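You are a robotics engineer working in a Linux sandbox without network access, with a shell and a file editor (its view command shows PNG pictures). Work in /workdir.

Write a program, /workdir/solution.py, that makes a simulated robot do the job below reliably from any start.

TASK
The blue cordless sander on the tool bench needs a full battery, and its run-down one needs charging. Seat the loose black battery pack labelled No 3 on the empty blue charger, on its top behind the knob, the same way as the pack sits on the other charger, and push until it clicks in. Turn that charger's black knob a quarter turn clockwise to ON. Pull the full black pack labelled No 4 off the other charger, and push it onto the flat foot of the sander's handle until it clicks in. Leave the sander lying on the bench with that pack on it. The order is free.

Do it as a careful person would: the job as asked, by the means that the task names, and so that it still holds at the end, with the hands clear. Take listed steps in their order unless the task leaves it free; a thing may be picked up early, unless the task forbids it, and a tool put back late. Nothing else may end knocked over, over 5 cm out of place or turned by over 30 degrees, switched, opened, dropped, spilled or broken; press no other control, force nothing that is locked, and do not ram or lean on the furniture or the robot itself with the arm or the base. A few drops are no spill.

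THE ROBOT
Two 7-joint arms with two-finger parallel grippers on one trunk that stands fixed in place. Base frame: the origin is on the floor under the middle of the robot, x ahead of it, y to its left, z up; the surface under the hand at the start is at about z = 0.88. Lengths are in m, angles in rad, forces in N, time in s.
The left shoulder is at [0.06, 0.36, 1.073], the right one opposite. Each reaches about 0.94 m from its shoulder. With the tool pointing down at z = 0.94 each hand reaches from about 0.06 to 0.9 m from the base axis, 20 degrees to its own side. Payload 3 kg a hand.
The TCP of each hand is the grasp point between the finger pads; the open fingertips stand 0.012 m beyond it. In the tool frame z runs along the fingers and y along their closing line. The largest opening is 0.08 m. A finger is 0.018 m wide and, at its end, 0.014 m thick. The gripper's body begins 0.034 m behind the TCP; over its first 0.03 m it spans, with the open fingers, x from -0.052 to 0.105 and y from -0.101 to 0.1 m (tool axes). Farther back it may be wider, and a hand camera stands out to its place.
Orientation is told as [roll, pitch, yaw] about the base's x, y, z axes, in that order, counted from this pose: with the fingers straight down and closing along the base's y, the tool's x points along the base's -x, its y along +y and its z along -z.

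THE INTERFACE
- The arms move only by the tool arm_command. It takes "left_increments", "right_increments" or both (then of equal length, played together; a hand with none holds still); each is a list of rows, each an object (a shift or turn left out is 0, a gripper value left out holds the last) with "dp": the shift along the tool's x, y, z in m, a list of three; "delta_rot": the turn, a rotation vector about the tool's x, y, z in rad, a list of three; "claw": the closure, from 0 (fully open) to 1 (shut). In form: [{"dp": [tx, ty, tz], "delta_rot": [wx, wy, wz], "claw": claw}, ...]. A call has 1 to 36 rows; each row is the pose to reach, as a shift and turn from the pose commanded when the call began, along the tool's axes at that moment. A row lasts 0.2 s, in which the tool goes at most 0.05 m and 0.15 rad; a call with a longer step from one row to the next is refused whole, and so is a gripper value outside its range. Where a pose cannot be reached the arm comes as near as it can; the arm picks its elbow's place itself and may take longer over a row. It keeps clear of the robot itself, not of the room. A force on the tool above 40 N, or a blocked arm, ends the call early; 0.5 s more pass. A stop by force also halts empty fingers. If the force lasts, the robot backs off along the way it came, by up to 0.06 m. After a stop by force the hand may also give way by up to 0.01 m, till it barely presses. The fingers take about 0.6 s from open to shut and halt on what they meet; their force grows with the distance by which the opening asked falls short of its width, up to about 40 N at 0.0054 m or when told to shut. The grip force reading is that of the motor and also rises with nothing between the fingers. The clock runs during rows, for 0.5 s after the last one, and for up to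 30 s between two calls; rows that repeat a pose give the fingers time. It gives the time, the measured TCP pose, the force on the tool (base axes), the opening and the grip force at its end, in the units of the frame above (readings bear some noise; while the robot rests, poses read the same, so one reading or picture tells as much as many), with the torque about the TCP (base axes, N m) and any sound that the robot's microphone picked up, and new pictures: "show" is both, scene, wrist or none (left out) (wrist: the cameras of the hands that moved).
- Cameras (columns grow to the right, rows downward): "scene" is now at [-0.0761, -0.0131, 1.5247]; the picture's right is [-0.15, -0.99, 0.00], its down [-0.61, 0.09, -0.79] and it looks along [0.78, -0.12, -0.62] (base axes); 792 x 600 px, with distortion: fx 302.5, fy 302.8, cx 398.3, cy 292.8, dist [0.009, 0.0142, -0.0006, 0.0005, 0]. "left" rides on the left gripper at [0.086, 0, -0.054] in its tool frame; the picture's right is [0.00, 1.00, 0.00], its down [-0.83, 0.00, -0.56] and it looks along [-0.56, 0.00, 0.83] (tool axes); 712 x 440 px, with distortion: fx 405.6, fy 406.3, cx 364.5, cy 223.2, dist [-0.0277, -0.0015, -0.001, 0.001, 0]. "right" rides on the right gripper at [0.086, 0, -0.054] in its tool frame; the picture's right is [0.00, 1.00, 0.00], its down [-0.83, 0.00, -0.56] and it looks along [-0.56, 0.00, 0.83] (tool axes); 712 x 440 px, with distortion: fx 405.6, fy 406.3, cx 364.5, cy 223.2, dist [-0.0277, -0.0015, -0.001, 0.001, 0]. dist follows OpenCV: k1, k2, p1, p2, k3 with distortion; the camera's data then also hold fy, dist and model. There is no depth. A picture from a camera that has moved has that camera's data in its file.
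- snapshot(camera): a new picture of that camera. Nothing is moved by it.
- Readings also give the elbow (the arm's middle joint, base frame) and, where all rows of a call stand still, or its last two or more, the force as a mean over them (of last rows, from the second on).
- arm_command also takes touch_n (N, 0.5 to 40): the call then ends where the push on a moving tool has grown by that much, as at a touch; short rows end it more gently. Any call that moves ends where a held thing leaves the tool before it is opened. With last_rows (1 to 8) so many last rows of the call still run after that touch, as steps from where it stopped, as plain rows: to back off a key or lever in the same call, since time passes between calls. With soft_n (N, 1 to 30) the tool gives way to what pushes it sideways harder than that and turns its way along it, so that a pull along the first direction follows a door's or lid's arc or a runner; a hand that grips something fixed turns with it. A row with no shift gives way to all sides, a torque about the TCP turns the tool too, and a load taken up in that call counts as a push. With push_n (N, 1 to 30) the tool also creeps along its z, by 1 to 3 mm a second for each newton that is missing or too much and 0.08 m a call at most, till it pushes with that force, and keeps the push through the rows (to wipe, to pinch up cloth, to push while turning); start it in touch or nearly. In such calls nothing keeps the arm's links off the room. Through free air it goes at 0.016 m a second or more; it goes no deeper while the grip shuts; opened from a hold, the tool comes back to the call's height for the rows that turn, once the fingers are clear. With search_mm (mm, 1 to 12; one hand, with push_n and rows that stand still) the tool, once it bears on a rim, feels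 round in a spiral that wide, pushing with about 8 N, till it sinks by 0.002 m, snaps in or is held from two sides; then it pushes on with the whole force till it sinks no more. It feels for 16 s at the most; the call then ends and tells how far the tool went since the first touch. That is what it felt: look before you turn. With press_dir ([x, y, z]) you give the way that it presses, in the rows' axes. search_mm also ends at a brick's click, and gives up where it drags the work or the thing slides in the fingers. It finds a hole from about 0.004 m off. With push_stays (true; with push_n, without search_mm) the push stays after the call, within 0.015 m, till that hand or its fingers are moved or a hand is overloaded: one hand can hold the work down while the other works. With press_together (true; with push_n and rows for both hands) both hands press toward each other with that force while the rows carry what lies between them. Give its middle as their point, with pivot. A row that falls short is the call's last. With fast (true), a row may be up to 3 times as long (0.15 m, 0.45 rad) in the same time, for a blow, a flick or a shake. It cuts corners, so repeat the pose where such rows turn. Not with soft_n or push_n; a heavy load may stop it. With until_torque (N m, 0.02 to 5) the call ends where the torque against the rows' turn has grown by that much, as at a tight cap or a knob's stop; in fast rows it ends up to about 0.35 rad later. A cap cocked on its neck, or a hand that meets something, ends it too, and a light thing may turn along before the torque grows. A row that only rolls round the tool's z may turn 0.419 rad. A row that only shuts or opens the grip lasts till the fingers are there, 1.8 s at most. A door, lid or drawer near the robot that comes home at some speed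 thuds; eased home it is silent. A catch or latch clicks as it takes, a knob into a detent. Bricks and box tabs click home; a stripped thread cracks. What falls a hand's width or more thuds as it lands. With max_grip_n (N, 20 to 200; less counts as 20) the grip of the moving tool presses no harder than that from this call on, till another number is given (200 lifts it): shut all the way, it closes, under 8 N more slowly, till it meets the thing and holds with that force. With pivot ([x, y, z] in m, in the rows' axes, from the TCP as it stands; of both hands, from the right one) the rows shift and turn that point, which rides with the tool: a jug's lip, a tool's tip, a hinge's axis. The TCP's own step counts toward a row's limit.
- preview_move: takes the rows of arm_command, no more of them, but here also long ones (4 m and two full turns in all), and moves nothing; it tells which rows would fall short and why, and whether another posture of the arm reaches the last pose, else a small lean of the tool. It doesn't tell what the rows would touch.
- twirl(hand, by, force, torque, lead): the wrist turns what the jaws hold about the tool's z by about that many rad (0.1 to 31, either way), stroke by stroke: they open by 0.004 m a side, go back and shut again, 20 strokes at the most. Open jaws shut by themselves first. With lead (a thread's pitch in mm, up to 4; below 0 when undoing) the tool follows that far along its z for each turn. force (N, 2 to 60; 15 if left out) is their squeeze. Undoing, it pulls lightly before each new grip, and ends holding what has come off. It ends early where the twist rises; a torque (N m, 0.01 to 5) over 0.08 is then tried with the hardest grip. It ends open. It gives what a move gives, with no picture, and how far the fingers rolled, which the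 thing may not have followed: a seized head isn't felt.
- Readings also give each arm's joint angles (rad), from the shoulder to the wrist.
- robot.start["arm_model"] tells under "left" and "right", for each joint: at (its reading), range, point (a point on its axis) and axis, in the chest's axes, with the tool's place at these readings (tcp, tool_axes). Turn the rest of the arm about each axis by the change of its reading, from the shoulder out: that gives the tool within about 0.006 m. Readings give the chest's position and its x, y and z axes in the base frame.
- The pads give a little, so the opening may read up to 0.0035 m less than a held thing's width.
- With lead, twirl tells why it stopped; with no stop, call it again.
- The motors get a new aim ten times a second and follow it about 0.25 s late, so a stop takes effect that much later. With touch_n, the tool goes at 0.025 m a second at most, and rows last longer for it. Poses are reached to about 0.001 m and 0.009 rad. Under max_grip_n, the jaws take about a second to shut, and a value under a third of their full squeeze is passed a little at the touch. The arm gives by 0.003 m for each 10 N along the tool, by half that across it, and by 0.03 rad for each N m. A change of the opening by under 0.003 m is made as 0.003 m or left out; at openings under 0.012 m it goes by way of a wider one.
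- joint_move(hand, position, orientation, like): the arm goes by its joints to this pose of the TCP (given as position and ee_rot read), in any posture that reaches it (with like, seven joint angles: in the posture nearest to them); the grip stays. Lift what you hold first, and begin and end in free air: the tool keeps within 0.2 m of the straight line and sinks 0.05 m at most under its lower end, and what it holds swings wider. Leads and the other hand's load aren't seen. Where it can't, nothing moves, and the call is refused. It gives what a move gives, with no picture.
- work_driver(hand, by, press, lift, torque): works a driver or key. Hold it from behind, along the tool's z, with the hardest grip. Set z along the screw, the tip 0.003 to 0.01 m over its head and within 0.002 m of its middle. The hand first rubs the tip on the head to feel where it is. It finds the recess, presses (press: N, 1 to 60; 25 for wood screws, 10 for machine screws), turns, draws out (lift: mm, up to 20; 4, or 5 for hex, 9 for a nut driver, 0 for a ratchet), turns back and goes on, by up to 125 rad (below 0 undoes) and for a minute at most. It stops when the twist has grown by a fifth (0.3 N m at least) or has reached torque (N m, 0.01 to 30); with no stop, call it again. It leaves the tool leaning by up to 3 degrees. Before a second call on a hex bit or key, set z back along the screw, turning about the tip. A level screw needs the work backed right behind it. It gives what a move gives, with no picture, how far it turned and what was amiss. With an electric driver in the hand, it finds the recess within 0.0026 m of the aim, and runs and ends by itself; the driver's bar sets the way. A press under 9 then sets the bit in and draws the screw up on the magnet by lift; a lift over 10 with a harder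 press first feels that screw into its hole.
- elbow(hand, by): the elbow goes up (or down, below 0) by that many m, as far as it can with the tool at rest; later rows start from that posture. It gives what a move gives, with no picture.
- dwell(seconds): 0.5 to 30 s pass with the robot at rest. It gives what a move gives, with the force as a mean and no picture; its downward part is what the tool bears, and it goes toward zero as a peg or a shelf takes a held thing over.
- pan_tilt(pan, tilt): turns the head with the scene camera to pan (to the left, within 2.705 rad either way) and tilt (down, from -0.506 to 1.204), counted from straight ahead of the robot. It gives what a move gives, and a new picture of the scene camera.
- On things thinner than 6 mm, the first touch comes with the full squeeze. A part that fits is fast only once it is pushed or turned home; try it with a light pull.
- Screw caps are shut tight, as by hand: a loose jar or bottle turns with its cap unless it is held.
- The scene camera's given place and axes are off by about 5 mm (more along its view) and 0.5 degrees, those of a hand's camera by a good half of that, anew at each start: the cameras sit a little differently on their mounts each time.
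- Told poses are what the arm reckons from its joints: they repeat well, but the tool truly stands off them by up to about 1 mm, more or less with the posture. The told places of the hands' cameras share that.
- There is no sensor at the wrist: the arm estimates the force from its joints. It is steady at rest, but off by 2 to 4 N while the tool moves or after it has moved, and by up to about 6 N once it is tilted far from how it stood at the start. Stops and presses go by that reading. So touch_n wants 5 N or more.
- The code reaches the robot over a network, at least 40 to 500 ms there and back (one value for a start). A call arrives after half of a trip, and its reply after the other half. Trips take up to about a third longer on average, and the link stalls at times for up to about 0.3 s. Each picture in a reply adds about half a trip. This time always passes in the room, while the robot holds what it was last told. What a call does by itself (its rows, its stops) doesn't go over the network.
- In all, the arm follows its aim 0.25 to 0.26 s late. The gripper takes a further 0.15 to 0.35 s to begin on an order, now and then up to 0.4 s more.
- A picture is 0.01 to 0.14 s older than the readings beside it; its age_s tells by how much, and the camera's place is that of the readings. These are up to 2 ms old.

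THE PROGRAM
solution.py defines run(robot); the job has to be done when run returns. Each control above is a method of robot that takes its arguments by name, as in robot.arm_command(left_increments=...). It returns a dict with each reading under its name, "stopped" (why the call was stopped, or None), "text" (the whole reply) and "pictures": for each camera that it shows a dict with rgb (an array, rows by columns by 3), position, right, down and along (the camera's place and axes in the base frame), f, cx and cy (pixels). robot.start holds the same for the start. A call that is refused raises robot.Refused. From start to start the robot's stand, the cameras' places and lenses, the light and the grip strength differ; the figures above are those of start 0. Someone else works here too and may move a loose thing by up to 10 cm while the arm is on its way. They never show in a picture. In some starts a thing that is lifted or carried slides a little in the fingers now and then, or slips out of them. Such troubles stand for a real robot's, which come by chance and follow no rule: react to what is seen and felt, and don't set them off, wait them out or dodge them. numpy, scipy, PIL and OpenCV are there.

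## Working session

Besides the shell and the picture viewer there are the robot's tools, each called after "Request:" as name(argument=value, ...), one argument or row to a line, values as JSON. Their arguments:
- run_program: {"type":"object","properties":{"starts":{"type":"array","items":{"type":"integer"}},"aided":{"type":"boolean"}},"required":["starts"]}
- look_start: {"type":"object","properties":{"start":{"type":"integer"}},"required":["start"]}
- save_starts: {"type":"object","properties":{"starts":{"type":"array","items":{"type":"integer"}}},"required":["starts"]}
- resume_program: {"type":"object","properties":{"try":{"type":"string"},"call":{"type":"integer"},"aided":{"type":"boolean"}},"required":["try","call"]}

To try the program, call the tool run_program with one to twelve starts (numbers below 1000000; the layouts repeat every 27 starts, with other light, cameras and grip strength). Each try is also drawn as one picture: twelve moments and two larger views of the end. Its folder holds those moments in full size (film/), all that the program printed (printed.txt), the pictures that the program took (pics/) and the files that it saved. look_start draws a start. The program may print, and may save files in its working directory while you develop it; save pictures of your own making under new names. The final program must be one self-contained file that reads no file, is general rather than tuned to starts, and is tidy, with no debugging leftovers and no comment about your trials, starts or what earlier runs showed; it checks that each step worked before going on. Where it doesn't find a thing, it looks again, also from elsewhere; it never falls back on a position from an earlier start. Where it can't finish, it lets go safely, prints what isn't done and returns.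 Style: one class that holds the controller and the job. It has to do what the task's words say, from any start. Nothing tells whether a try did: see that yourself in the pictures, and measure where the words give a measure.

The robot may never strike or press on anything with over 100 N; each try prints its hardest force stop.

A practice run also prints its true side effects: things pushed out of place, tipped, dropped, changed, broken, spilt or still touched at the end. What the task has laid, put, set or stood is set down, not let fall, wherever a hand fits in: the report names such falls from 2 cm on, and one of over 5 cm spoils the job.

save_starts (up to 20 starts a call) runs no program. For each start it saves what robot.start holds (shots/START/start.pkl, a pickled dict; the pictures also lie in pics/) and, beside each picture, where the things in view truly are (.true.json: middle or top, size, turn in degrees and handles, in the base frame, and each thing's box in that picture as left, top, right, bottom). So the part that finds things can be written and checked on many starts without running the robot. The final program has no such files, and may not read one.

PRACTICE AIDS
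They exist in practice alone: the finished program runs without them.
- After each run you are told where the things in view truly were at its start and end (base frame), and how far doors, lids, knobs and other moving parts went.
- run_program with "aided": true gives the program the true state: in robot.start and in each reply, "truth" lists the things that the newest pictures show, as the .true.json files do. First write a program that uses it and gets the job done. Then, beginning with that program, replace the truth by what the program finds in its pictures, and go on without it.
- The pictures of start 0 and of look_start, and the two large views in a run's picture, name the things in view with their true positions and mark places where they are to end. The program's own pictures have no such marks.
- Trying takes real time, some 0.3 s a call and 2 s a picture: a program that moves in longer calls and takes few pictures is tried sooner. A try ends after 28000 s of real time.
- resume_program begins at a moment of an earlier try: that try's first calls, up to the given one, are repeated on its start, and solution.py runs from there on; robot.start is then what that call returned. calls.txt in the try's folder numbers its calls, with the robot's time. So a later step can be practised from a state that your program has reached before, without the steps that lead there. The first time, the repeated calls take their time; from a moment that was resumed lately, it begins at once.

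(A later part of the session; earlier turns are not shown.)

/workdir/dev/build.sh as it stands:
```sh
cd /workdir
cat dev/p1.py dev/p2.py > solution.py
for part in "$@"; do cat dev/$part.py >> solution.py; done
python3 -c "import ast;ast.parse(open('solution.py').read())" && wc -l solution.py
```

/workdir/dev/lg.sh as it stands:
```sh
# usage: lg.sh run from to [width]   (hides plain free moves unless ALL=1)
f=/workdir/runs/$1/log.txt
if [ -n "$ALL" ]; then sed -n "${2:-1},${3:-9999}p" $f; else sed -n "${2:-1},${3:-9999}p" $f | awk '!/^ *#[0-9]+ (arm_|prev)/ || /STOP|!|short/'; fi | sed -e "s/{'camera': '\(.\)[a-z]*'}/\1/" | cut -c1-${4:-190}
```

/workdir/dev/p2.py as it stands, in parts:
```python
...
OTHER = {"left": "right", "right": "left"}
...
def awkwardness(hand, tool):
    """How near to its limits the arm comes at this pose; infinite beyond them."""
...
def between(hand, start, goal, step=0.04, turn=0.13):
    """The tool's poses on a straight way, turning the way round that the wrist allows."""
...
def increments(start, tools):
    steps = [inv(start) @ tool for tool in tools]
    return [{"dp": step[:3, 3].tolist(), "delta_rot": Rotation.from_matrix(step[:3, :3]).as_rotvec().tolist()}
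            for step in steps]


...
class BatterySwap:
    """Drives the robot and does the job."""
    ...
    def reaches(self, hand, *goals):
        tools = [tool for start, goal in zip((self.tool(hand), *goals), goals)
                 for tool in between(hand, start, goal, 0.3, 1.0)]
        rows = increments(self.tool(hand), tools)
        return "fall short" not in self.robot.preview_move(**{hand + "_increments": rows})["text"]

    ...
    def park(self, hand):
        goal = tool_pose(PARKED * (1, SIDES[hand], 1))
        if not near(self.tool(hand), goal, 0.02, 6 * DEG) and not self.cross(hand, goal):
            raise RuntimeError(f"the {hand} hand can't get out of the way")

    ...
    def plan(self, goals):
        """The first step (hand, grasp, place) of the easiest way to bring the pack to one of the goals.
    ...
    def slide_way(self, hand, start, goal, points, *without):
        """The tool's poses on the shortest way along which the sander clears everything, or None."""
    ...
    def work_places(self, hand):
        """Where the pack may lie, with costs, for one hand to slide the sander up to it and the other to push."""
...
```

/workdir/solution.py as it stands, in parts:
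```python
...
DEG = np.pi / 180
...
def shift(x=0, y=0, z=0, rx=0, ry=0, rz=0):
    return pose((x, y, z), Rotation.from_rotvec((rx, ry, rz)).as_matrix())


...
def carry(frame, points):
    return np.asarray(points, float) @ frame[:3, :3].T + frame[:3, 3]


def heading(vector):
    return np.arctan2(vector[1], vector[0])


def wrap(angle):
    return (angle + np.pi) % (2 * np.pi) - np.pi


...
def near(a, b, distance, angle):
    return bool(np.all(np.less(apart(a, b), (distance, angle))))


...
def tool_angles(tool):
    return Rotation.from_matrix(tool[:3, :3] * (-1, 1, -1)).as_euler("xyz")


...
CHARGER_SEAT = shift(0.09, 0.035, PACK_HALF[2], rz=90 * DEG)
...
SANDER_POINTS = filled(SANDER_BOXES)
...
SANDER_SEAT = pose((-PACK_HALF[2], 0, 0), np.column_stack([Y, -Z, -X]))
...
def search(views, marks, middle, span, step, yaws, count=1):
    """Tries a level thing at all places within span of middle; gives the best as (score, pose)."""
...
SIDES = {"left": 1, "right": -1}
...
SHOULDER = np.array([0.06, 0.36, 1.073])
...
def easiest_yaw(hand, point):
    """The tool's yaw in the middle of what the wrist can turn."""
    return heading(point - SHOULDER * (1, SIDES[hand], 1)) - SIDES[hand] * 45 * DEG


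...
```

```bash
cd /workdir && ls runs/011_start0 && cp runs/011_start0/prev.pkl data/ && sh dev/build.sh && cat > dev/t4.py <<'EOF'
import sys,pickle,re; sys.path.insert(0,'.')
from solution import *
out=pickle.load(open('data/prev.pkl','rb'))
rows=[]
for hand,tool,n,text in out:
    wrist = carry(tool, -0.207 * Z) - SHOULDER * (1, SIDES[hand], 1)
    outward = wrist - wrist @ tool[:3, 2] * tool[:3, 2]
    span=norm(wrist - 0.088 * outward / norm(outward))
    twist = wrap(heading(tool[:3, 1]) - 90 * DEG - easiest_yaw(hand, tool[:3, 3]))/DEG*SIDES[hand]
    ok='fall short' not in text
    lean=np.degrees(np.arcsin(tool[:3,2]@wrist/norm(wrist)))
    m=re.search(r'row ([\d,]+) \(row \d+: ([^;]*); short by ([\d.]+) m and ([\d.]+)',text)
    rows.append((ok,span,twist,lean,hand[0],np.round(tool[:3,3],2),round(tool_angles(tool)[1]/DEG),n,m.groups() if m else text[:80]))
print(sum(r[0] for r in rows),len(rows))
print('ok span',min(r[1] for r in rows if r[0]),max(r[1] for r in rows if r[0]),'twist',min(r[2] for r in rows if r[0]),max(r[2] for r in rows if r[0]))
for lo in np.arange(0.1,0.9,0.04):
    s=[r for r in rows if lo<=r[1]<lo+0.04 and abs(r[2])<140]
    if s: print('%.2f'%lo,sum(r[0] for r in s),len(s))
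for lo in range(-180,180,20):
    s=[r for r in rows if lo<=r[2]<lo+20 and 0.26<r[1]<0.66]
    if s: print(lo,sum(r[0] for r in s),len(s),end=' | ')
print()
for r in sorted(rows,key=lambda r:r[1]):
    if not r[0] and 0.22<r[1]<0.70 and abs(r[2])<150: print('%.3f %4.0f %4.0f'%r[1:4],*r[4:])
EOF
python3 dev/t4.py
```

```text
calls.txt
film
film.png
pics
prev.pkl
printed.txt
solution.py
1033 solution.py
332 440
ok span 0.18534071814417816 0.6795080065495145 twist -179.79548007386617 178.5591000399427
0.10 0 5
0.14 0 5
0.18 5 7
0.22 10 11
0.26 17 17
0.30 29 29
0.34 25 25
0.38 30 32
0.42 29 31
0.46 31 35
0.50 28 32
0.54 23 29
0.58 16 25
0.62 11 13
0.66 2 6
0.70 0 7
0.74 0 5
0.78 0 2
0.82 0 1
0.86 0 3
-180 9 20 | -160 8 22 | -140 6 21 | -120 6 15 | -100 11 15 | -80 15 15 | -60 26 26 | -40 22 22 | -20 15 15 | 0 17 17 | 20 17 17 | 40 17 17 | 60 24 24 | 80 18 18 | 100 20 20 | 120 25 26 | 140 26 26 | 160 24 26 | 
0.221 -149   33 l [0.34 0.04 0.97] 45 6 left hand would fall short: row 4, 5 (row 4: joint 2, 7 at its end (1 is at the 
0.258 -113   30 l [0.4  0.05 0.97] 45 5 ('4', 'joint 7 at its end (1 is at the shoulder)', '0.008', '0.384')
0.387 -146   40 l [ 0.42 -0.11  0.95] 45 6 left hand would fall short: row 4, 5 (row 4: joint 7 at its end (1 is at the sho
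0.387 -136   36 l [ 0.31 -0.18  1.  ] 45 6 left hand would fall short: row 4, 5, 6 (row 4: joint 7 at its end (1 is at the 
0.420 -129   -7 r [ 0.52 -0.15  0.92] 0 5 right hand would fall short: row 4, 5 (row 4: joint 2, 7 at its end (1 is at the
0.427 -112   -5 l [0.44 0.01 0.91] 0 5 left hand would fall short: row 4, 5 (row 4: joint 2, 7 at its end (1 is at the 
0.451 -109   34 l [ 0.47 -0.14  0.95] 45 5 left hand would fall short: row 4, 5 (row 4: joint 7 at its end (1 is at the sho
0.461 -138  -11 r [ 0.49 -0.04  0.97] 0 5 right hand would fall short: row 4, 5 (row 4: joint 2, 7 at its end (1 is at the
0.465  -98   -5 r [ 0.48 -0.    0.91] 0 5 right hand would fall short: row 4, 5 (row 4: joint 2, 7 at its end (1 is at the
0.485 -145  -11 l [ 0.32 -0.14  0.97] 0 6 left hand would fall short: row 4, 5, 6 (row 4: joint 2, 7 at its end (1 is at t
0.493 -139  -13 l [ 0.44 -0.05  1.  ] 0 6 left hand would fall short: row 4, 5, 6 (row 4: joint 2, 7 at its end (1 is at t
0.496 -122   -5 r [ 0.58 -0.1   0.92] 0 5 right hand would fall short: row 4, 5 (row 4: joint 2, 7 at its end (1 is at the
0.514 -130   44 l [ 0.44 -0.25  0.94] 45 6 left hand would fall short: row 4, 5, 6 (row 4: joint 7 at its end (1 is at the 
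0.518 -139  -11 r [0.46 0.08 0.99] 0 6 right hand would fall short: row 4, 5, 6 (row 4: joint 2, 7 at its end (1 is at 
0.522 -148   -4 r [0.32 0.19 0.91] 0 6 right hand would fall short: row 4, 5, 6 (row 4: the arm would meet the robot's 
0.524 -128  -48 l [0.43 0.13 0.95] -45 5 left hand would fall short: row 4, 5 (row 4: joint 2, 7 at its end (1 is at the 
0.536  -94   25 r [0.51 0.2  0.95] 45 5 right hand would fall short: row 4, 5 (row 4: joint 7 at its end (1 is at the sh
0.545 -133   44 l [ 0.53 -0.22  0.94] 45 6 left hand would fall short: row 4, 5, 6 (row 4: joint 7 at its end (1 is at the 
0.553 -110  -10 l [ 0.33 -0.21  0.98] 0 5 left hand would fall short: row 4, 5 (row 4: joint 7 at its end (1 is at the sho
0.557 -134  -51 r [ 0.39 -0.04  0.99] -45 5 ('5', 'joint 2, 7 at its end (1 is at the shoulder)', '0.05', '0.017')
0.559 -148  -50 r [ 0.4  -0.05  0.99] -45 6 right hand would fall short: row 4, 5 (row 4: joint 2, 7 at its end (1 is at the
0.564 -113   39 l [ 0.45 -0.29  0.93] 45 5 left hand would fall short: row 4, 5 (row 4: joint 7 at its end (1 is at the sho
0.570 -100   -9 r [0.51 0.11 0.96] 0 5 right hand would fall short: row 4, 5 (row 4: joint 7 at its end (1 is at the sh
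0.579 -122  -51 l [0.43 0.04 1.  ] -45 5 left hand would fall short: row 4, 5 (row 4: joint 2, 7 at its end (1 is at the 
0.580 -130   43 l [ 0.51 -0.29  0.95] 45 6 left hand would fall short: row 4, 5, 6 (row 4: joint 7 at its end (1 is at the 
0.582 -104  -42 l [0.5  0.09 0.94] -45 5 left hand would fall short: row 4, 5 (row 4: joint 2, 7 at its end (1 is at the 
0.582 -144   41 l [ 0.53 -0.28  0.96] 45 6 left hand would fall short: row 4, 5 (row 4: joint 7 at its end (1 is at the sho
0.588 -103  -43 l [ 0.33 -0.08  0.97] -45 5 left hand would fall short: row 4, 5 (row 4: joint 2, 7 at its end (1 is at the 
0.589 -113  -44 r [ 0.47 -0.06  0.95] -45 5 right hand would fall short: row 4, 5 (row 4: joint 2, 7 at its end (1 is at the
0.605 -134  -47 l [0.57 0.29 0.95] -45 5 left hand would fall short: row 4, 5 (row 4: joint 2, 7 at its end (1 is at the 
0.606  -93  -38 r [0.41 0.08 0.95] -45 5 right hand would fall short: row 4, 5 (row 4: joint 2, 7 at its end (1 is at the
0.609  -93  -37 r [0.35 0.12 0.94] -45 5 right hand would fall short: row 4, 5 (row 4: joint 2, 7 at its end (1 is at the
0.611 -105  -43 r [0.41 0.06 0.96] -45 5 right hand would fall short: row 4, 5 (row 4: joint 2, 7 at its end (1 is at the
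0.614 -135  -47 r [0.32 0.09 0.94] -45 6 right hand would fall short: row 4, 5, 6 (row 4: joint 2, 7 at its end (1 is at 
0.630  131   -9 l [ 0.35 -0.29  0.99] -45 4 ('3', 'the arm would meet the other arm', '0.009', '0.017')
0.645 -131  -44 l [0.61 0.26 0.91] -45 5 left hand would fall short: row 4, 5 (row 4: joint 2, 7 at its end (1 is at the 
0.689  -91  -39 r [ 0.6  -0.01  0.99] -45 5 ('4', 'the arm is stretched', '0.02', '0.105')
0.691  -87   -5 l [ 0.49 -0.29  0.93] 0 5 left hand would fall short: row 4, 5 (row 4: joint 7 at its end (1 is at the sho
0.693 -148   -8 l [ 0.61 -0.18  0.97] 0 6 left hand would fall short: row 4, 5, 6 (row 4: joint 7 at its end (1 is at the 
0.694 -116  -46 r [0.4  0.14 0.96] -45 5 right hand would fall short: row 4, 5 (row 4: joint 7 at its end (1 is at the sh
0.696 -146  -50 l [ 0.48 -0.07  1.  ] -45 6 left hand would fall short: row 4, 5, 6 (row 4: joint 2, 7 at its end (1 is at t
0.698 -135  -49 l [ 0.32 -0.18  0.98] -45 6 left hand would fall short: row 4, 5, 6 (row 4: joint 2, 7 at its end (1 is at t
```

```bash
cd /workdir && cat > dev/ed.py <<'EOF'
class Ed:
    def __init__(s,path): s.path=path; s.p=open(path).read()
    def __call__(s,a,b):
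        assert s.p.count(a)==1,(s.p.count(a),a)
        s.p=s.p.replace(a,b); open(s.path,'w').write(s.p)
    def block(s,start,end,new):
        i=s.p.index(start); j=s.p.index(end,i+1)
        s.p=s.p[:i]+new+s.p[j:]; open(s.path,'w').write(s.p)
EOF
python3 - <<'EOF'
import sys; sys.path.insert(0,'dev')
from ed import Ed
e=Ed('dev/p2.py')
e("PARKED = np.array([0.40, 0.42, 1.28])","PARKED = np.array([0.38, 0.52, 1.28])")
e("- 0.46) / 0.25","- 0.44) / 0.235")
e.block("def increments(","def looking_at",'''def increments(start, tools):
    """The rows that lead from start through these poses; a turn may go on beyond half a circle."""
    rows, turn = [], np.zeros(3)
    for tool in tools:
        step = inv(start) @ tool
        short = Rotation.from_matrix(step[:3, :3]).as_rotvec()
        long = short * (1 - 2 * np.pi / max(norm(short), 1e-9))
        turn = long if norm(short) > 0.5 and norm(long - turn) < norm(short - turn) else short
        rows.append({"dp": step[:3, 3].tolist(), "delta_rot": turn.tolist()})
    return rows


''')
e('''    def reaches(self, hand, *goals):
''','''    def reaches(self, hand, *goals):
        self.park(OTHER[hand])
''')
e("between(hand, start, goal, 0.3, 1.0)]","between(hand, start, goal, 0.3, 0.5)]")
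e('''        while True:
            left =''','''        while True:
            for refused, grip in self.refused:
                costs[[near(place, refused, 0.01, 5 * DEG) for place in places], grip] = np.inf
            left =''')
e("                costs[0, grip] = np.inf\n","                self.refused.append((start, grip))\n")
e("                costs[index, grip] = np.inf\n","                self.refused.append((places[index], grip))\n")
e('''        self.pack = "pack No 3"  #''','''        self.refused = []  # places of a pack, and grips at them, that turned out to be out of reach
        self.pack = "pack No 3"  #''')
EOF
sh dev/build.sh; python3 - <<'EOF'
import sys,pickle; sys.path.insert(0,'.')
from solution import *
out=pickle.load(open('data/prev.pkl','rb'))
n=[0,0,0,0]
for hand,tool,k,text in out:
    m=easiest_yaw(hand,tool[:3,3]); yaw=m+wrap(tool_angles(tool)[2]-m)
    if awkwardness(hand,tool)<np.inf:
        n[2*(abs(yaw)>np.pi)+('fall short' in text)]+=1
print('in estimate: |yaw|<180 ok/refused, |yaw|>180 ok/refused',n)
EOF
cat > dev/t5.py <<'EOF'
import sys,time,warnings; sys.path.insert(0,'.'); warnings.filterwarnings('ignore')
from solution import *
def world(dy,sander=np.eye(4)):
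    job=BatterySwap(SimpleNamespace(start={})); job.reaches=lambda *a:True
    job.things.update({"empty charger":shift(.54,dy-.065,.93),"full charger":shift(.54,dy+.195,.93),"sander":shift(.416,dy-.44,.916)@sander})
    job.hand_for={"empty charger":"right","full charger":"left"}
    job.things["pack No 4"]=job.things["full charger"]@CHARGER_SEAT
    job.things["pack No 3"]=shift(.42,dy-.17,.91,rz=np.pi)
    return job
def name(f):
    k=np.abs(f[2,:3]).argmax(); return '+-'[int(f[2,k]<0)]+'LWH'[k]
def ts(h,t): a=tool_angles(t)/DEG; return '(%.2f %.2f %.3f p%.0f y%.0f a%.1f)'%(*t[:3,3],a[1],a[2],awkwardness(h,t))
def follow(job,goals):
    for _ in range(6):
        if any(near(job.things[job.pack],g,.001,.01) for _,g in goals()): return
        t=time.time(); h,g,p=job.plan(goals()); s=job.things[job.pack]
        print('   ',h,name(s),ts(h,s@g.tool),'->',name(p),ts(h,p@g.tool),'%.1fs'%(time.time()-t)); job.things[job.pack]=p
if __name__=='__main__':
  for dy in (0,.05,.1):
    job=world(dy); print(dy)
    seat=job.things["empty charger"]@CHARGER_SEAT
    follow(job,lambda:[(0,seat)])
    job.pack="pack No 4"; print('   goals',len(job.work_places("right")))
    follow(job,lambda:job.work_places("right"))
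    goal=job.things[job.pack]@inv(SANDER_SEAT); print('    sander at',np.round(goal[:3,3],3),heading(goal[:3,0])/DEG,len(job.slide_way("right",job.things["sander"],goal@shift(x=.03),SANDER_POINTS) or []))
EOF
python3 dev/t5.py
```

```text
1043 solution.py
in estimate: |yaw|<180 ok/refused, |yaw|>180 ok/refused [275, 1, 12, 44]
0
    right +H (0.42 -0.17 0.911 p0 y180 a0.8) -> +H (0.63 -0.03 0.961 p0 y90 a0.4) 4.6s
   goals 18
    left +H (0.63 0.23 0.961 p-0 y-90 a0.0) -> +H (0.38 -0.15 0.911 p-0 y-90 a0.0) 4.1s
    right +H (0.38 -0.12 0.916 p45 y90 a0.0) -> +L (0.37 0.23 0.966 p-45 y30 a0.2) 4.2s
    right +L (0.39 0.22 0.966 p-45 y120 a0.0) -> -W (0.40 -0.18 0.928 p45 y30 a0.0) 4.9s
    sander at [ 0.39  -0.225  0.916] -59.99999999999999 27
0.05
    right +H (0.42 -0.12 0.911 p0 y180 a0.6) -> +H (0.63 0.02 0.961 p0 y90 a0.7) 3.9s
   goals 18
    left +H (0.63 0.28 0.961 p-0 y-90 a0.0) -> +H (0.38 -0.10 0.911 p0 y-60 a0.0) 4.1s
    right +H (0.36 -0.08 0.916 p45 y120 a0.0) -> +L (0.37 0.15 0.966 p-45 y30 a0.1) 4.9s
    right +L (0.39 0.14 0.966 p-45 y120 a0.0) -> -W (0.40 -0.13 0.928 p45 y30 a0.0) 4.4s
    sander at [ 0.39  -0.175  0.916] -59.99999999999999 27
0.1
    right +H (0.42 -0.07 0.911 p0 y180 a0.4) -> +H (0.63 0.07 0.961 p0 y90 a1.4) 4.4s
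   goals 18
    left +H (0.63 0.33 0.961 p-0 y-90 a0.0) -> +H (0.38 -0.06 0.911 p0 y-60 a0.0) 4.2s
    right +H (0.36 -0.03 0.916 p45 y120 a0.0) -> +L (0.37 0.07 0.966 p-45 y30 a0.2) 4.3s
    right +L (0.39 0.06 0.966 p-45 y120 a0.0) -> -W (0.40 -0.08 0.928 p45 y30 a0.1) 4.1s
    sander at [ 0.39  -0.125  0.916] -59.99999999999999 27
```

```bash
cd /workdir && python3 - <<'EOF'
import sys; sys.path.insert(0,'dev')
from ed import Ed
e=Ed('dev/p2.py')
e.block("        while True:\n            for refused","            hand, grasp = grips[grip]",'''        middles = np.array(places)[:, :3, 3]
        carrying = 5 + 4 * norm(middles[:, None] - middles, axis=2)
        while True:
            for refused, grip in self.refused:
                costs[[near(place, refused, 0.01, 5 * DEG) for place in places], grip] = np.inf
            steps = (costs[:, None] + costs).min(2) + carrying
            to_go = np.concatenate([np.full(len(places) - len(goals), np.inf), [cost for cost, _ in goals]])
            for _ in range(4):
                to_go = np.minimum(to_go, (steps + to_go).min(1))
            if to_go[0] == np.inf:
                raise RuntimeError(f"no grip brings {self.pack} from where it lies to its place")
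            index = (steps[0] + to_go).argmin()
            grip = (costs[0] + costs[index]).argmin()
''')
EOF
sh dev/build.sh; python3 dev/t5.py; sh dev/build.sh trace
```

```text
1045 solution.py
0
    right +H (0.42 -0.17 0.911 p0 y180 a0.8) -> +H (0.63 -0.03 0.961 p0 y90 a0.4) 5.2s
   goals 18
    left +H (0.63 0.23 0.961 p-0 y-90 a0.0) -> +H (0.38 -0.15 0.911 p-0 y-150 a0.1) 5.7s
    left +H (0.35 -0.17 0.916 p45 y-150 a0.1) -> -L (0.37 -0.15 0.966 p-45 y-30 a0.1) 4.9s
    left -L (0.39 -0.14 0.966 p-45 y-120 a0.0) -> -W (0.35 -0.17 0.928 p45 y-150 a0.1) 4.1s
    sander at [ 0.39  -0.185  0.916] -59.99999999999999 27
0.05
    right +H (0.42 -0.12 0.911 p0 y180 a0.6) -> +H (0.63 0.02 0.961 p0 y90 a0.7) 4.4s
   goals 18
    left +H (0.63 0.28 0.961 p-0 y-90 a0.0) -> +H (0.38 -0.10 0.911 p-0 y-150 a0.0) 5.8s
    left +H (0.35 -0.12 0.916 p45 y-150 a0.0) -> -L (0.37 -0.10 0.966 p-45 y-30 a0.2) 5.7s
    left -L (0.39 -0.09 0.966 p-45 y-120 a0.0) -> -W (0.35 -0.16 0.928 p45 y-150 a0.1) 4.6s
    sander at [ 0.39  -0.175  0.916] -59.99999999999999 27
0.1
    right +H (0.42 -0.07 0.911 p0 y180 a0.4) -> +H (0.63 0.07 0.961 p0 y90 a1.4) 3.7s
   goals 18
    left +H (0.63 0.33 0.961 p-0 y-90 a0.0) -> +H (0.38 -0.05 0.911 p-0 y-150 a0.0) 4.7s
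    left +H (0.35 -0.07 0.916 p45 y-150 a0.0) -> -L (0.37 -0.05 0.966 p-45 y-30 a0.3) 4.1s
    left -L (0.39 -0.04 0.966 p-45 y-120 a0.0) -> -W (0.35 -0.11 0.928 p45 y-150 a0.0) 4.8s
    sander at [ 0.39  -0.125  0.916] -59.99999999999999 27
1121 solution.py
```

Request:
run_program(
  starts=[0,1,2,3,4,5],
  aided=true,
)

```text
start 0: the program ran to its end; ended at 633 s after 239 calls; force stops 0; side effects: none; picture: runs/012_start0/film.png
truly, at the start (base frame, m): right battery charger middle [0.75, -0.03, 1.055], turned -90.0 degrees; right battery charger switch middle [0.54, -0.065, 0.945], turned to 0.0 degrees (shut 0.0, open 90.0); left battery charger middle [0.75, 0.23, 1.055], turned -90.0 degrees; cordless sander middle [0.528, -0.39, 0.916], turned -90.0 degrees
truly, at the end (base frame, m): right battery charger middle [0.75, -0.03, 1.055], turned -90.0 degrees; right battery charger switch middle [0.54, -0.065, 0.945], turned to 90.0 degrees (shut 0.0, open 90.0); left battery charger middle [0.75, 0.23, 1.055], turned -90.0 degrees; cordless sander middle [0.528, -0.39, 0.916], turned -90.0 degrees; battery pack middle [0.378, 0.105, 0.935], turned 75.0 degrees; left battery charger switch middle [0.54, 0.195, 0.945], turned to 90.0 degrees (shut 0.0, open 90.0); battery pack middle [0.63, -0.03, 0.96], turned -90.0 degrees; cordless sander trigger middle [0.522, -0.411, 0.916], slid to -0.0 (shut 0.0, open 0.006); drivers drawer middle [0.524, 0.0, 0.751], slid to 0.0 (shut 0.0, open 0.337)
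truly, parts that move: right battery charger switch turns from 0 (shut) to 90 (open) degrees: 0 at the start, 0 to 90 on the way, 90 at the end; cordless sander trigger slides from 0 (shut) to 6 (open) mm: -0 at the start, -0 to -0 on the way, -0 at the end; left battery charger switch turns from 0 (shut) to 90 (open) degrees: 90 at the start, 90 to 90 on the way, 90 at the end; drivers drawer slides from 0 (shut) to 337 (open) mm: 0 at the start, 0 to 0 on the way, 0 at the end; spanners drawer slides from 0 (shut) to 337 (open) mm: 0 at the start, 0 to 0 on the way, 0 at the end
ne 1045, in run
    BatterySwap(robot).run()
    ~~~~~~~~~~~~~~~~~~~~~~^^
  File "solution.py", line 1039, in run
    self.fit_sander()
    ~~~~~~~~~~~~~~~^^
  File "solution.py", line 1098, in g
    try: r = fn(*a, **k)
             ~~^^^^^^^^^
  File "solution.py", line 1021, in fit_sander
    self.lay_pack(holder)
    ~~~~~~~~~~~~~^^^^^^^^
  File "solution.py", line 1098, in g
    try: r = fn(*a, **k)
             ~~^^^^^^^^^
  File "solution.py", line 1016, in lay_pack
    raise RuntimeError("the pack can't be laid before the sander")
RuntimeError: the pack can't be laid before the sander

start 1: the program ran to its end; ended at 390 s after 196 calls; force stops 0; side effects: none; picture: runs/012_start1/film.png
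truly, at the start (base frame, m): right battery charger middle [0.75, 0.07, 1.055], turned -90.0 degrees; right battery charger switch middle [0.54, 0.035, 0.945], turned to 0.0 degrees (shut 0.0, open 90.0); left battery charger middle [0.75, 0.33, 1.055], turned -90.0 degrees; cordless sander middle [0.528, -0.29, 0.916], turned -90.0 degrees
truly, at the end (base frame, m): right battery charger middle [0.75, 0.07, 1.055], turned -90.0 degrees; right battery charger switch middle [0.54, 0.035, 0.945], turned to 90.0 degrees (shut 0.0, open 90.0); left battery charger middle [0.75, 0.33, 1.055], turned -90.0 degrees; cordless sander middle [0.528, -0.29, 0.916], turned -90.0 degrees; battery pack middle [0.379, 0.077, 0.935], turned -127.0 degrees; battery pack middle [0.63, 0.07, 0.96], turned -90.0 degrees; left battery charger switch middle [0.54, 0.295, 0.945], turned to 90.0 degrees (shut 0.0, open 90.0); drivers drawer middle [0.524, 0.1, 0.751], slid to 0.0 (shut 0.0, open 0.337); cordless sander trigger middle [0.522, -0.311, 0.916], slid to -0.0 (shut 0.0, open 0.006)
truly, parts that move: right battery charger switch turns from 0 (shut) to 90 (open) degrees: 0 at the start, 0 to 90 on the way, 90 at the end; left battery charger switch turns from 0 (shut) to 90 (open) degrees: 90 at the start, 90 to 90 on the way, 90 at the end; cordless sander trigger slides from 0 (shut) to 6 (open) mm: -0 at the start, -0 to -0 on the way, -0 at the end; drivers drawer slides from 0 (shut) to 337 (open) mm: 0 at the start, 0 to 0 on the way, 0 at the end; spanners drawer slides from 0 (shut) to 337 (open) mm: 0 at the start, 0 to 0 on the way, 0 at the end
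ne 1045, in run
    BatterySwap(robot).run()
    ~~~~~~~~~~~~~~~~~~~~~~^^
  File "solution.py", line 1039, in run
    self.fit_sander()
    ~~~~~~~~~~~~~~~^^
  File "solution.py", line 1098, in g
    try: r = fn(*a, **k)
             ~~^^^^^^^^^
  File "solution.py", line 1021, in fit_sander
    self.lay_pack(holder)
    ~~~~~~~~~~~~~^^^^^^^^
  File "solution.py", line 1098, in g
    try: r = fn(*a, **k)
             ~~^^^^^^^^^
  File "solution.py", line 1016, in lay_pack
    raise RuntimeError("the pack can't be laid before the sander")
RuntimeError: the pack can't be laid before the sander

start 2: the program ran to its end; ended at 467 s after 251 calls; force stops 0; side effects: none; picture: runs/012_start2/film.png
truly, at the start (base frame, m): right battery charger middle [0.75, 0.02, 1.055], turned -90.0 degrees; right battery charger switch middle [0.54, -0.015, 0.945], turned to 0.0 degrees (shut 0.0, open 90.0); left battery charger middle [0.75, 0.28, 1.055], turned -90.0 degrees; cordless sander middle [0.528, -0.34, 0.916], turned -90.0 degrees
truly, at the end (base frame, m): right battery charger middle [0.75, 0.02, 1.055], turned -90.0 degrees; right battery charger switch middle [0.54, -0.015, 0.945], turned to 90.0 degrees (shut 0.0, open 90.0); left battery charger middle [0.75, 0.28, 1.055], turned -90.0 degrees; cordless sander middle [0.528, -0.34, 0.916], turned -90.0 degrees; battery pack middle [0.379, -0.112, 0.935], turned -30.0 degrees; cordless sander trigger middle [0.522, -0.361, 0.916], slid to -0.0 (shut 0.0, open 0.006); battery pack middle [0.63, 0.02, 0.96], turned -90.0 degrees; drivers drawer middle [0.524, 0.05, 0.751], slid to 0.0 (shut 0.0, open 0.337)
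truly, parts that move: right battery charger switch turns from 0 (shut) to 90 (open) degrees: 0 at the start, 0 to 90 on the way, 90 at the end; cordless sander trigger slides from 0 (shut) to 6 (open) mm: -0 at the start, -0 to -0 on the way, -0 at the end; left battery charger switch turns from 0 (shut) to 90 (open) degrees: 90 at the start, 90 to 90 on the way, 90 at the end; drivers drawer slides from 0 (shut) to 337 (open) mm: 0 at the start, 0 to 0 on the way, 0 at the end; spanners drawer slides from 0 (shut) to 337 (open) mm: 0 at the start, 0 to 0 on the way, 0 at the end
ne 1045, in run
    BatterySwap(robot).run()
    ~~~~~~~~~~~~~~~~~~~~~~^^
  File "solution.py", line 1039, in run
    self.fit_sander()
    ~~~~~~~~~~~~~~~^^
  File "solution.py", line 1098, in g
    try: r = fn(*a, **k)
             ~~^^^^^^^^^
  File "solution.py", line 1021, in fit_sander
    self.lay_pack(holder)
    ~~~~~~~~~~~~~^^^^^^^^
  File "solution.py", line 1098, in g
    try: r = fn(*a, **k)
             ~~^^^^^^^^^
  File "solution.py", line 1016, in lay_pack
    raise RuntimeError("the pack can't be laid before the sander")
RuntimeError: the pack can't be laid before the sander

start 3: the program ran to its end; ended at 599 s after 245 calls; force stops 0; side effects: none; picture: runs/012_start3/film.png
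truly, at the start (base frame, m): right battery charger middle [0.75, -0.03, 1.055], turned -90.0 degrees; right battery charger switch middle [0.54, -0.065, 0.945], turned to 0.0 degrees (shut 0.0, open 90.0); left battery charger middle [0.75, 0.23, 1.055], turned -90.0 degrees; cordless sander middle [0.528, -0.39, 0.916], turned -90.0 degrees
truly, at the end (base frame, m): right battery charger middle [0.75, -0.03, 1.055], turned -90.0 degrees; right battery charger switch middle [0.54, -0.065, 0.945], turned to 90.0 degrees (shut 0.0, open 90.0); left battery charger middle [0.75, 0.23, 1.055], turned -90.0 degrees; cordless sander middle [0.528, -0.39, 0.916], turned -90.0 degrees; battery pack middle [0.379, 0.105, 0.935], turned 36.0 degrees; left battery charger switch middle [0.54, 0.195, 0.945], turned to 90.0 degrees (shut 0.0, open 90.0); battery pack middle [0.63, -0.03, 0.96], turned -90.0 degrees; cordless sander trigger middle [0.522, -0.411, 0.916], slid to -0.0 (shut 0.0, open 0.006); drivers drawer middle [0.524, 0.0, 0.751], slid to 0.0 (shut 0.0, open 0.337)
truly, parts that move: right battery charger switch turns from 0 (shut) to 90 (open) degrees: 0 at the start, 0 to 90 on the way, 90 at the end; cordless sander trigger slides from 0 (shut) to 6 (open) mm: -0 at the start, -0 to -0 on the way, -0 at the end; left battery charger switch turns from 0 (shut) to 90 (open) degrees: 90 at the start, 90 to 90 on the way, 90 at the end; drivers drawer slides from 0 (shut) to 337 (open) mm: 0 at the start, 0 to 0 on the way, 0 at the end; spanners drawer slides from 0 (shut) to 337 (open) mm: 0 at the start, 0 to 0 on the way, 0 at the end
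ne 1045, in run
    BatterySwap(robot).run()
    ~~~~~~~~~~~~~~~~~~~~~~^^
  File "solution.py", line 1039, in run
    self.fit_sander()
    ~~~~~~~~~~~~~~~^^
  File "solution.py", line 1098, in g
    try: r = fn(*a, **k)
             ~~^^^^^^^^^
  File "solution.py", line 1021, in fit_sander
    self.lay_pack(holder)
    ~~~~~~~~~~~~~^^^^^^^^
  File "solution.py", line 1098, in g
    try: r = fn(*a, **k)
             ~~^^^^^^^^^
  File "solution.py", line 1016, in lay_pack
    raise RuntimeError("the pack can't be laid before the sander")
RuntimeError: the pack can't be laid before the sander

start 4: the program ran to its end; ended at 37 s after 17 calls; force stops 0; side effects: none; picture: runs/012_start4/film.png
truly, at the start (base frame, m): right battery charger middle [0.75, 0.07, 1.055], turned -90.0 degrees; right battery charger switch middle [0.54, 0.035, 0.945], turned to 0.0 degrees (shut 0.0, open 90.0); left battery charger middle [0.75, 0.33, 1.055], turned -90.0 degrees; cordless sander middle [0.528, -0.29, 0.916], turned -90.0 degrees
truly, at the end (base frame, m): right battery charger middle [0.75, 0.07, 1.055], turned -90.0 degrees; right battery charger switch middle [0.54, 0.035, 0.945], turned to 0.0 degrees (shut 0.0, open 90.0); left battery charger middle [0.75, 0.33, 1.055], turned -90.0 degrees; cordless sander middle [0.528, -0.29, 0.916], turned -90.0 degrees; left battery charger switch middle [0.54, 0.295, 0.945], turned to 90.0 degrees (shut 0.0, open 90.0); battery pack middle [0.63, 0.33, 0.96], turned -90.0 degrees; battery pack middle [0.42, -0.07, 0.91], turned 0.0 degrees; drivers drawer middle [0.524, 0.1, 0.751], slid to 0.0 (shut 0.0, open 0.337)
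truly, parts that move: right battery charger switch turns from 0 (shut) to 90 (open) degrees: 0 at the start, 0 to 0 on the way, 0 at the end; left battery charger switch turns from 0 (shut) to 90 (open) degrees: 90 at the start, 90 to 90 on the way, 90 at the end; cordless sander trigger slides from 0 (shut) to 6 (open) mm: -0 at the start, -0 to -0 on the way, -0 at the end; drivers drawer slides from 0 (shut) to 337 (open) mm: 0 at the start, 0 to 0 on the way, 0 at the end
~^^^^^^^^^
  File "solution.py", line 748, in survey
    self.calibrate(hand, name)
    ~~~~~~~~~~~~~~^^^^^^^^^^^^
  File "solution.py", line 1098, in g
    try: r = fn(*a, **k)
             ~~^^^^^^^^^
  File "solution.py", line 666, in calibrate
    self.travel(hand, looking_at(carry(rough, point), distance, side * yaw * DEG, pitch * DEG))
    ~~~~~~~~~~~^^^^^^^^^^^^^^^^^^^^^^^^^^^^^^^^^^^^^^^^^^^^^^^^^^^^^^^^^^^^^^^^^^^^^^^^^^^^^^^^
  File "solution.py", line 591, in travel
    raise RuntimeError(f"the {hand} hand was stopped on its way")
RuntimeError: the right hand was stopped on its way

start 5: the program ran to its end; ended at 252 s after 135 calls; force stops 0; side effects: none; picture: runs/012_start5/film.png
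truly, at the start (base frame, m): right battery charger middle [0.75, 0.02, 1.055], turned -90.0 degrees; right battery charger switch middle [0.54, -0.015, 0.945], turned to 0.0 degrees (shut 0.0, open 90.0); left battery charger middle [0.75, 0.28, 1.055], turned -90.0 degrees; cordless sander middle [0.528, -0.34, 0.916], turned -90.0 degrees; left battery charger switch middle [0.54, 0.245, 0.945], turned to 90.0 degrees (shut 0.0, open 90.0)
truly, at the end (base frame, m): right battery charger middle [0.75, 0.02, 1.055], turned -90.0 degrees; right battery charger switch middle [0.54, -0.015, 0.945], turned to 90.0 degrees (shut 0.0, open 90.0); left battery charger middle [0.75, 0.28, 1.055], turned -90.0 degrees; cordless sander middle [0.528, -0.34, 0.916], turned -90.0 degrees; battery pack middle [0.377, -0.103, 0.935], turned -30.0 degrees; battery pack middle [0.63, 0.02, 0.96], turned -90.0 degrees; drivers drawer middle [0.524, 0.05, 0.751], slid to 0.0 (shut 0.0, open 0.337); left battery charger switch middle [0.54, 0.245, 0.945], turned to 90.0 degrees (shut 0.0, open 90.0); cordless sander trigger middle [0.522, -0.361, 0.916], slid to -0.0 (shut 0.0, open 0.006)
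truly, parts that move: right battery charger switch turns from 0 (shut) to 90 (open) degrees: 0 at the start, 0 to 90 on the way, 90 at the end; left battery charger switch turns from 0 (shut) to 90 (open) degrees: 90 at the start, 90 to 90 on the way, 90 at the end; cordless sander trigger slides from 0 (shut) to 6 (open) mm: -0 at the start, -0 to -0 on the way, -0 at the end; drivers drawer slides from 0 (shut) to 337 (open) mm: 0 at the start, 0 to 0 on the way, 0 at the end; spanners drawer slides from 0 (shut) to 337 (open) mm: 0 at the start, 0 to 0 on the way, 0 at the end
, line 1098, in g
    try: r = fn(*a, **k)
             ~~^^^^^^^^^
  File "solution.py", line 1014, in lay_pack
    if self.pick_up(hand, grasp):
       ~~~~~~~~~~~~^^^^^^^^^^^^^
  File "solution.py", line 1098, in g
    try: r = fn(*a, **k)
             ~~^^^^^^^^^
  File "solution.py", line 810, in pick_up
    self.travel(hand, planned @ grasp.tool @ shift(z=-STANDOFF))
    ~~~~~~~~~~~^^^^^^^^^^^^^^^^^^^^^^^^^^^^^^^^^^^^^^^^^^^^^^^^^
  File "solution.py", line 591, in travel
    raise RuntimeError(f"the {hand} hand was stopped on its way")
RuntimeError: the left hand was stopped on its way
```

```bash
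cd /workdir; echo "== s4"; ALL=1 sh dev/lg.sh 012_start4 1 24 | grep -v snap; echo "== s5"; grep -n "lay_pack" runs/012_start5/log.txt | head -1; grep -v "^ *#.*snap.*}$" runs/012_start5/log.txt | grep -B32 -m1 EXC | cut -c1-200
```

```text
== s4
 >survey 
  >find_chargers 
   #1 arm_  l n13 t3 p[379.7,519.5,1279.7] r[0.0,0.0,0.0] F[0.5,-1.2,0.2] o80.1
   #2 arm_  r n16 t7 p[379.6,-519.8,1280.2] r[0.0,0.0,0.0] F[0.5,-0.3,1.7] o80.1
   #3 pan_ {'pan': 0,'tilt': 0.7} Tc(416 -340 916 y0 t90) Tb(630 330 960 y-90 t0)
   =search ((0.970,<560.0 30.0 930.0|0.0 0.0 0.0>),(0.845,<560.0 300.0 930.0|0.0 0.0 0.0>))  
  >calibrate left,full charger
   #5 arm_  l n12 t12 p[579.8,399.9,1141.7] r[-0.1,19.9,0.2] F[1.8,0.1,1.9] o80.1
   #7 arm_  l n13 t16 p[543.1,280.5,1042.2] r[-0.1,0.0,49.8] F[1.8,-3.2,2.8] o80.1
   #9 arm_  l n17 t20 p[587.8,284.1,1049.7] r[-0.1,30.4,-30.0] F[0.4,-1.4,-0.2] o80.1
   #11 arm_  l n17 t24 p[573.1,294.9,1058.4] r[0.3,0.0,-110.0] F[0.5,-1.5,-1.1] o80.1
   #13 arm_  l n14 t27 p[543.3,265.5,1100.4] r[0.1,0.0,-45.2] F[0.4,-1.3,1.6] o80.1
   =search ((0.687,<543.0 292.0 930.0|0.0 0.0 0.0>))  
  =calibrate None <541.1 294.8 930.1|0.0 0.0 -0.0><-0.6 -1.4 4.1|0.3 -0.0 -0.0>0.061 
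  >calibrate right,empty charger
   #15 arm_  l n14 t31 p[379.8,519.7,1279.9] r[0.2,0.2,0.0] F[-0.2,-2.8,0.0] o80.1
   #16 arm_  r n20 t36 p[571.9,105.2,1145.7] r[-0.2,19.1,-0.3] F[0.7,-0.7,0.4] o80.1 !right hand out of reach,approached as far as the arm can: row 20 (row 20: the arm is stretched; short by
   #17 arm_  r n3 t37 p[571.8,104.8,1146.3] r[-0.2,19.1,-0.3] F[0.8,-0.8,0.5] o80.1
== s5
117:  >lay_pack right
     #106 arm_  l n5 t233 p[306.5,-61.8,1024.3] r[-0.2,-43.3,-28.9] F[2.9,-2.7,-0.3] o80.0
   #107 prev  every row is in reach
   #108 prev  left hand would fall short: row 7,8,9 (row 7: joint 1 at its end (1 is at the shoulder); short by 0.005 m and 0.087 rad; another posture of the arm 
   #109 prev  every row is in reach
   #110 prev  left hand would fall short: row 8,9 (row 8: joint 1 at its end (1 is at the shoulder); short by 0.014 m and 0.419 rad; another posture of the arm rea
   #111 prev  every row is in reach
   #112 prev  left hand would fall short: row 7,8,9 (row 7: joint 1 at its end (1 is at the shoulder); short by 0.003 m and 0.07 rad; another posture of the arm r
   #113 prev  every row is in reach
   #114 prev  left hand would fall short: row 8,9 (row 8: joint 1 at its end (1 is at the shoulder); short by 0.012 m and 0.349 rad; another posture of the arm rea
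   #115 prev  every row is in reach
   #116 prev  left hand would fall short: row 7,8,9 (row 7: joint 1 at its end (1 is at the shoulder); short by 0.006 m and 0.087 rad; another posture of the arm 
   #117 prev  every row is in reach
   #118 prev  left hand would fall short: row 8,9 (row 8: joint 1 at its end (1 is at the shoulder); short by 0.019 m and 0.419 rad; another posture of the arm rea
   #119 prev  every row is in reach
   #120 prev  left hand would fall short: row 8,9 (row 8: joint 1 at its end (1 is at the shoulder); short by 0.002 m and 0.07 rad; another posture of the arm reac
   #121 prev  every row is in reach
   #122 prev  left hand would fall short: row 8,9 (row 8: joint 1 at its end (1 is at the shoulder); short by 0.016 m and 0.349 rad; another posture of the arm rea
   #123 prev  every row is in reach
   #124 prev  left hand would fall short: row 7,8,9 (row 7: joint 1 at its end (1 is at the shoulder); short by 0.005 m and 0.052 rad; another posture of the arm 
   #125 prev  every row is in reach
   #126 prev  left hand would fall short: row 8,9 (row 8: joint 1 at its end (1 is at the shoulder); short by 0.004 m and 0.087 rad; another posture of the arm rea
   #127 prev  every row is in reach
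   #128 prev  left hand would fall short: row 8,9 (row 8: joint 1 at its end (1 is at the shoulder); short by 0.009 m and 0.262 rad; another posture of the arm rea
   #129 prev  every row is in reach
   #130 prev  left hand would fall short: row 8,9 (row 8: joint 1 at its end (1 is at the shoulder); short by 0.023 m and 0.541 rad; another posture of the arm rea
   #131 prev  every row is in reach
   #132 prev  left hand would fall short: row 8,9 (row 8: joint 1 at its end (1 is at the shoulder); short by 0.02 m and 0.559 rad; another posture of the arm reac
   #133 prev  every row is in reach
   #134 prev  every row is in reach
   =plan (left,G47,<359.6 -64.0 915.9|-90.0 0.0 -0.1>)  7.4s
   >pick_up left,G47
    #135 arm_  l n18 t252 p[386.1,-51.7,1028.0] r[0.7,-44.7,-99.0] F[-0.2,-1.9,0.6] o80.0 !left hand out of reach,approached as far as the arm can: row 13 (row 13: joint 5,6 at its end (1 is at the sh
    EXC in pick_up RuntimeError('the left hand was stopped on its way')
```

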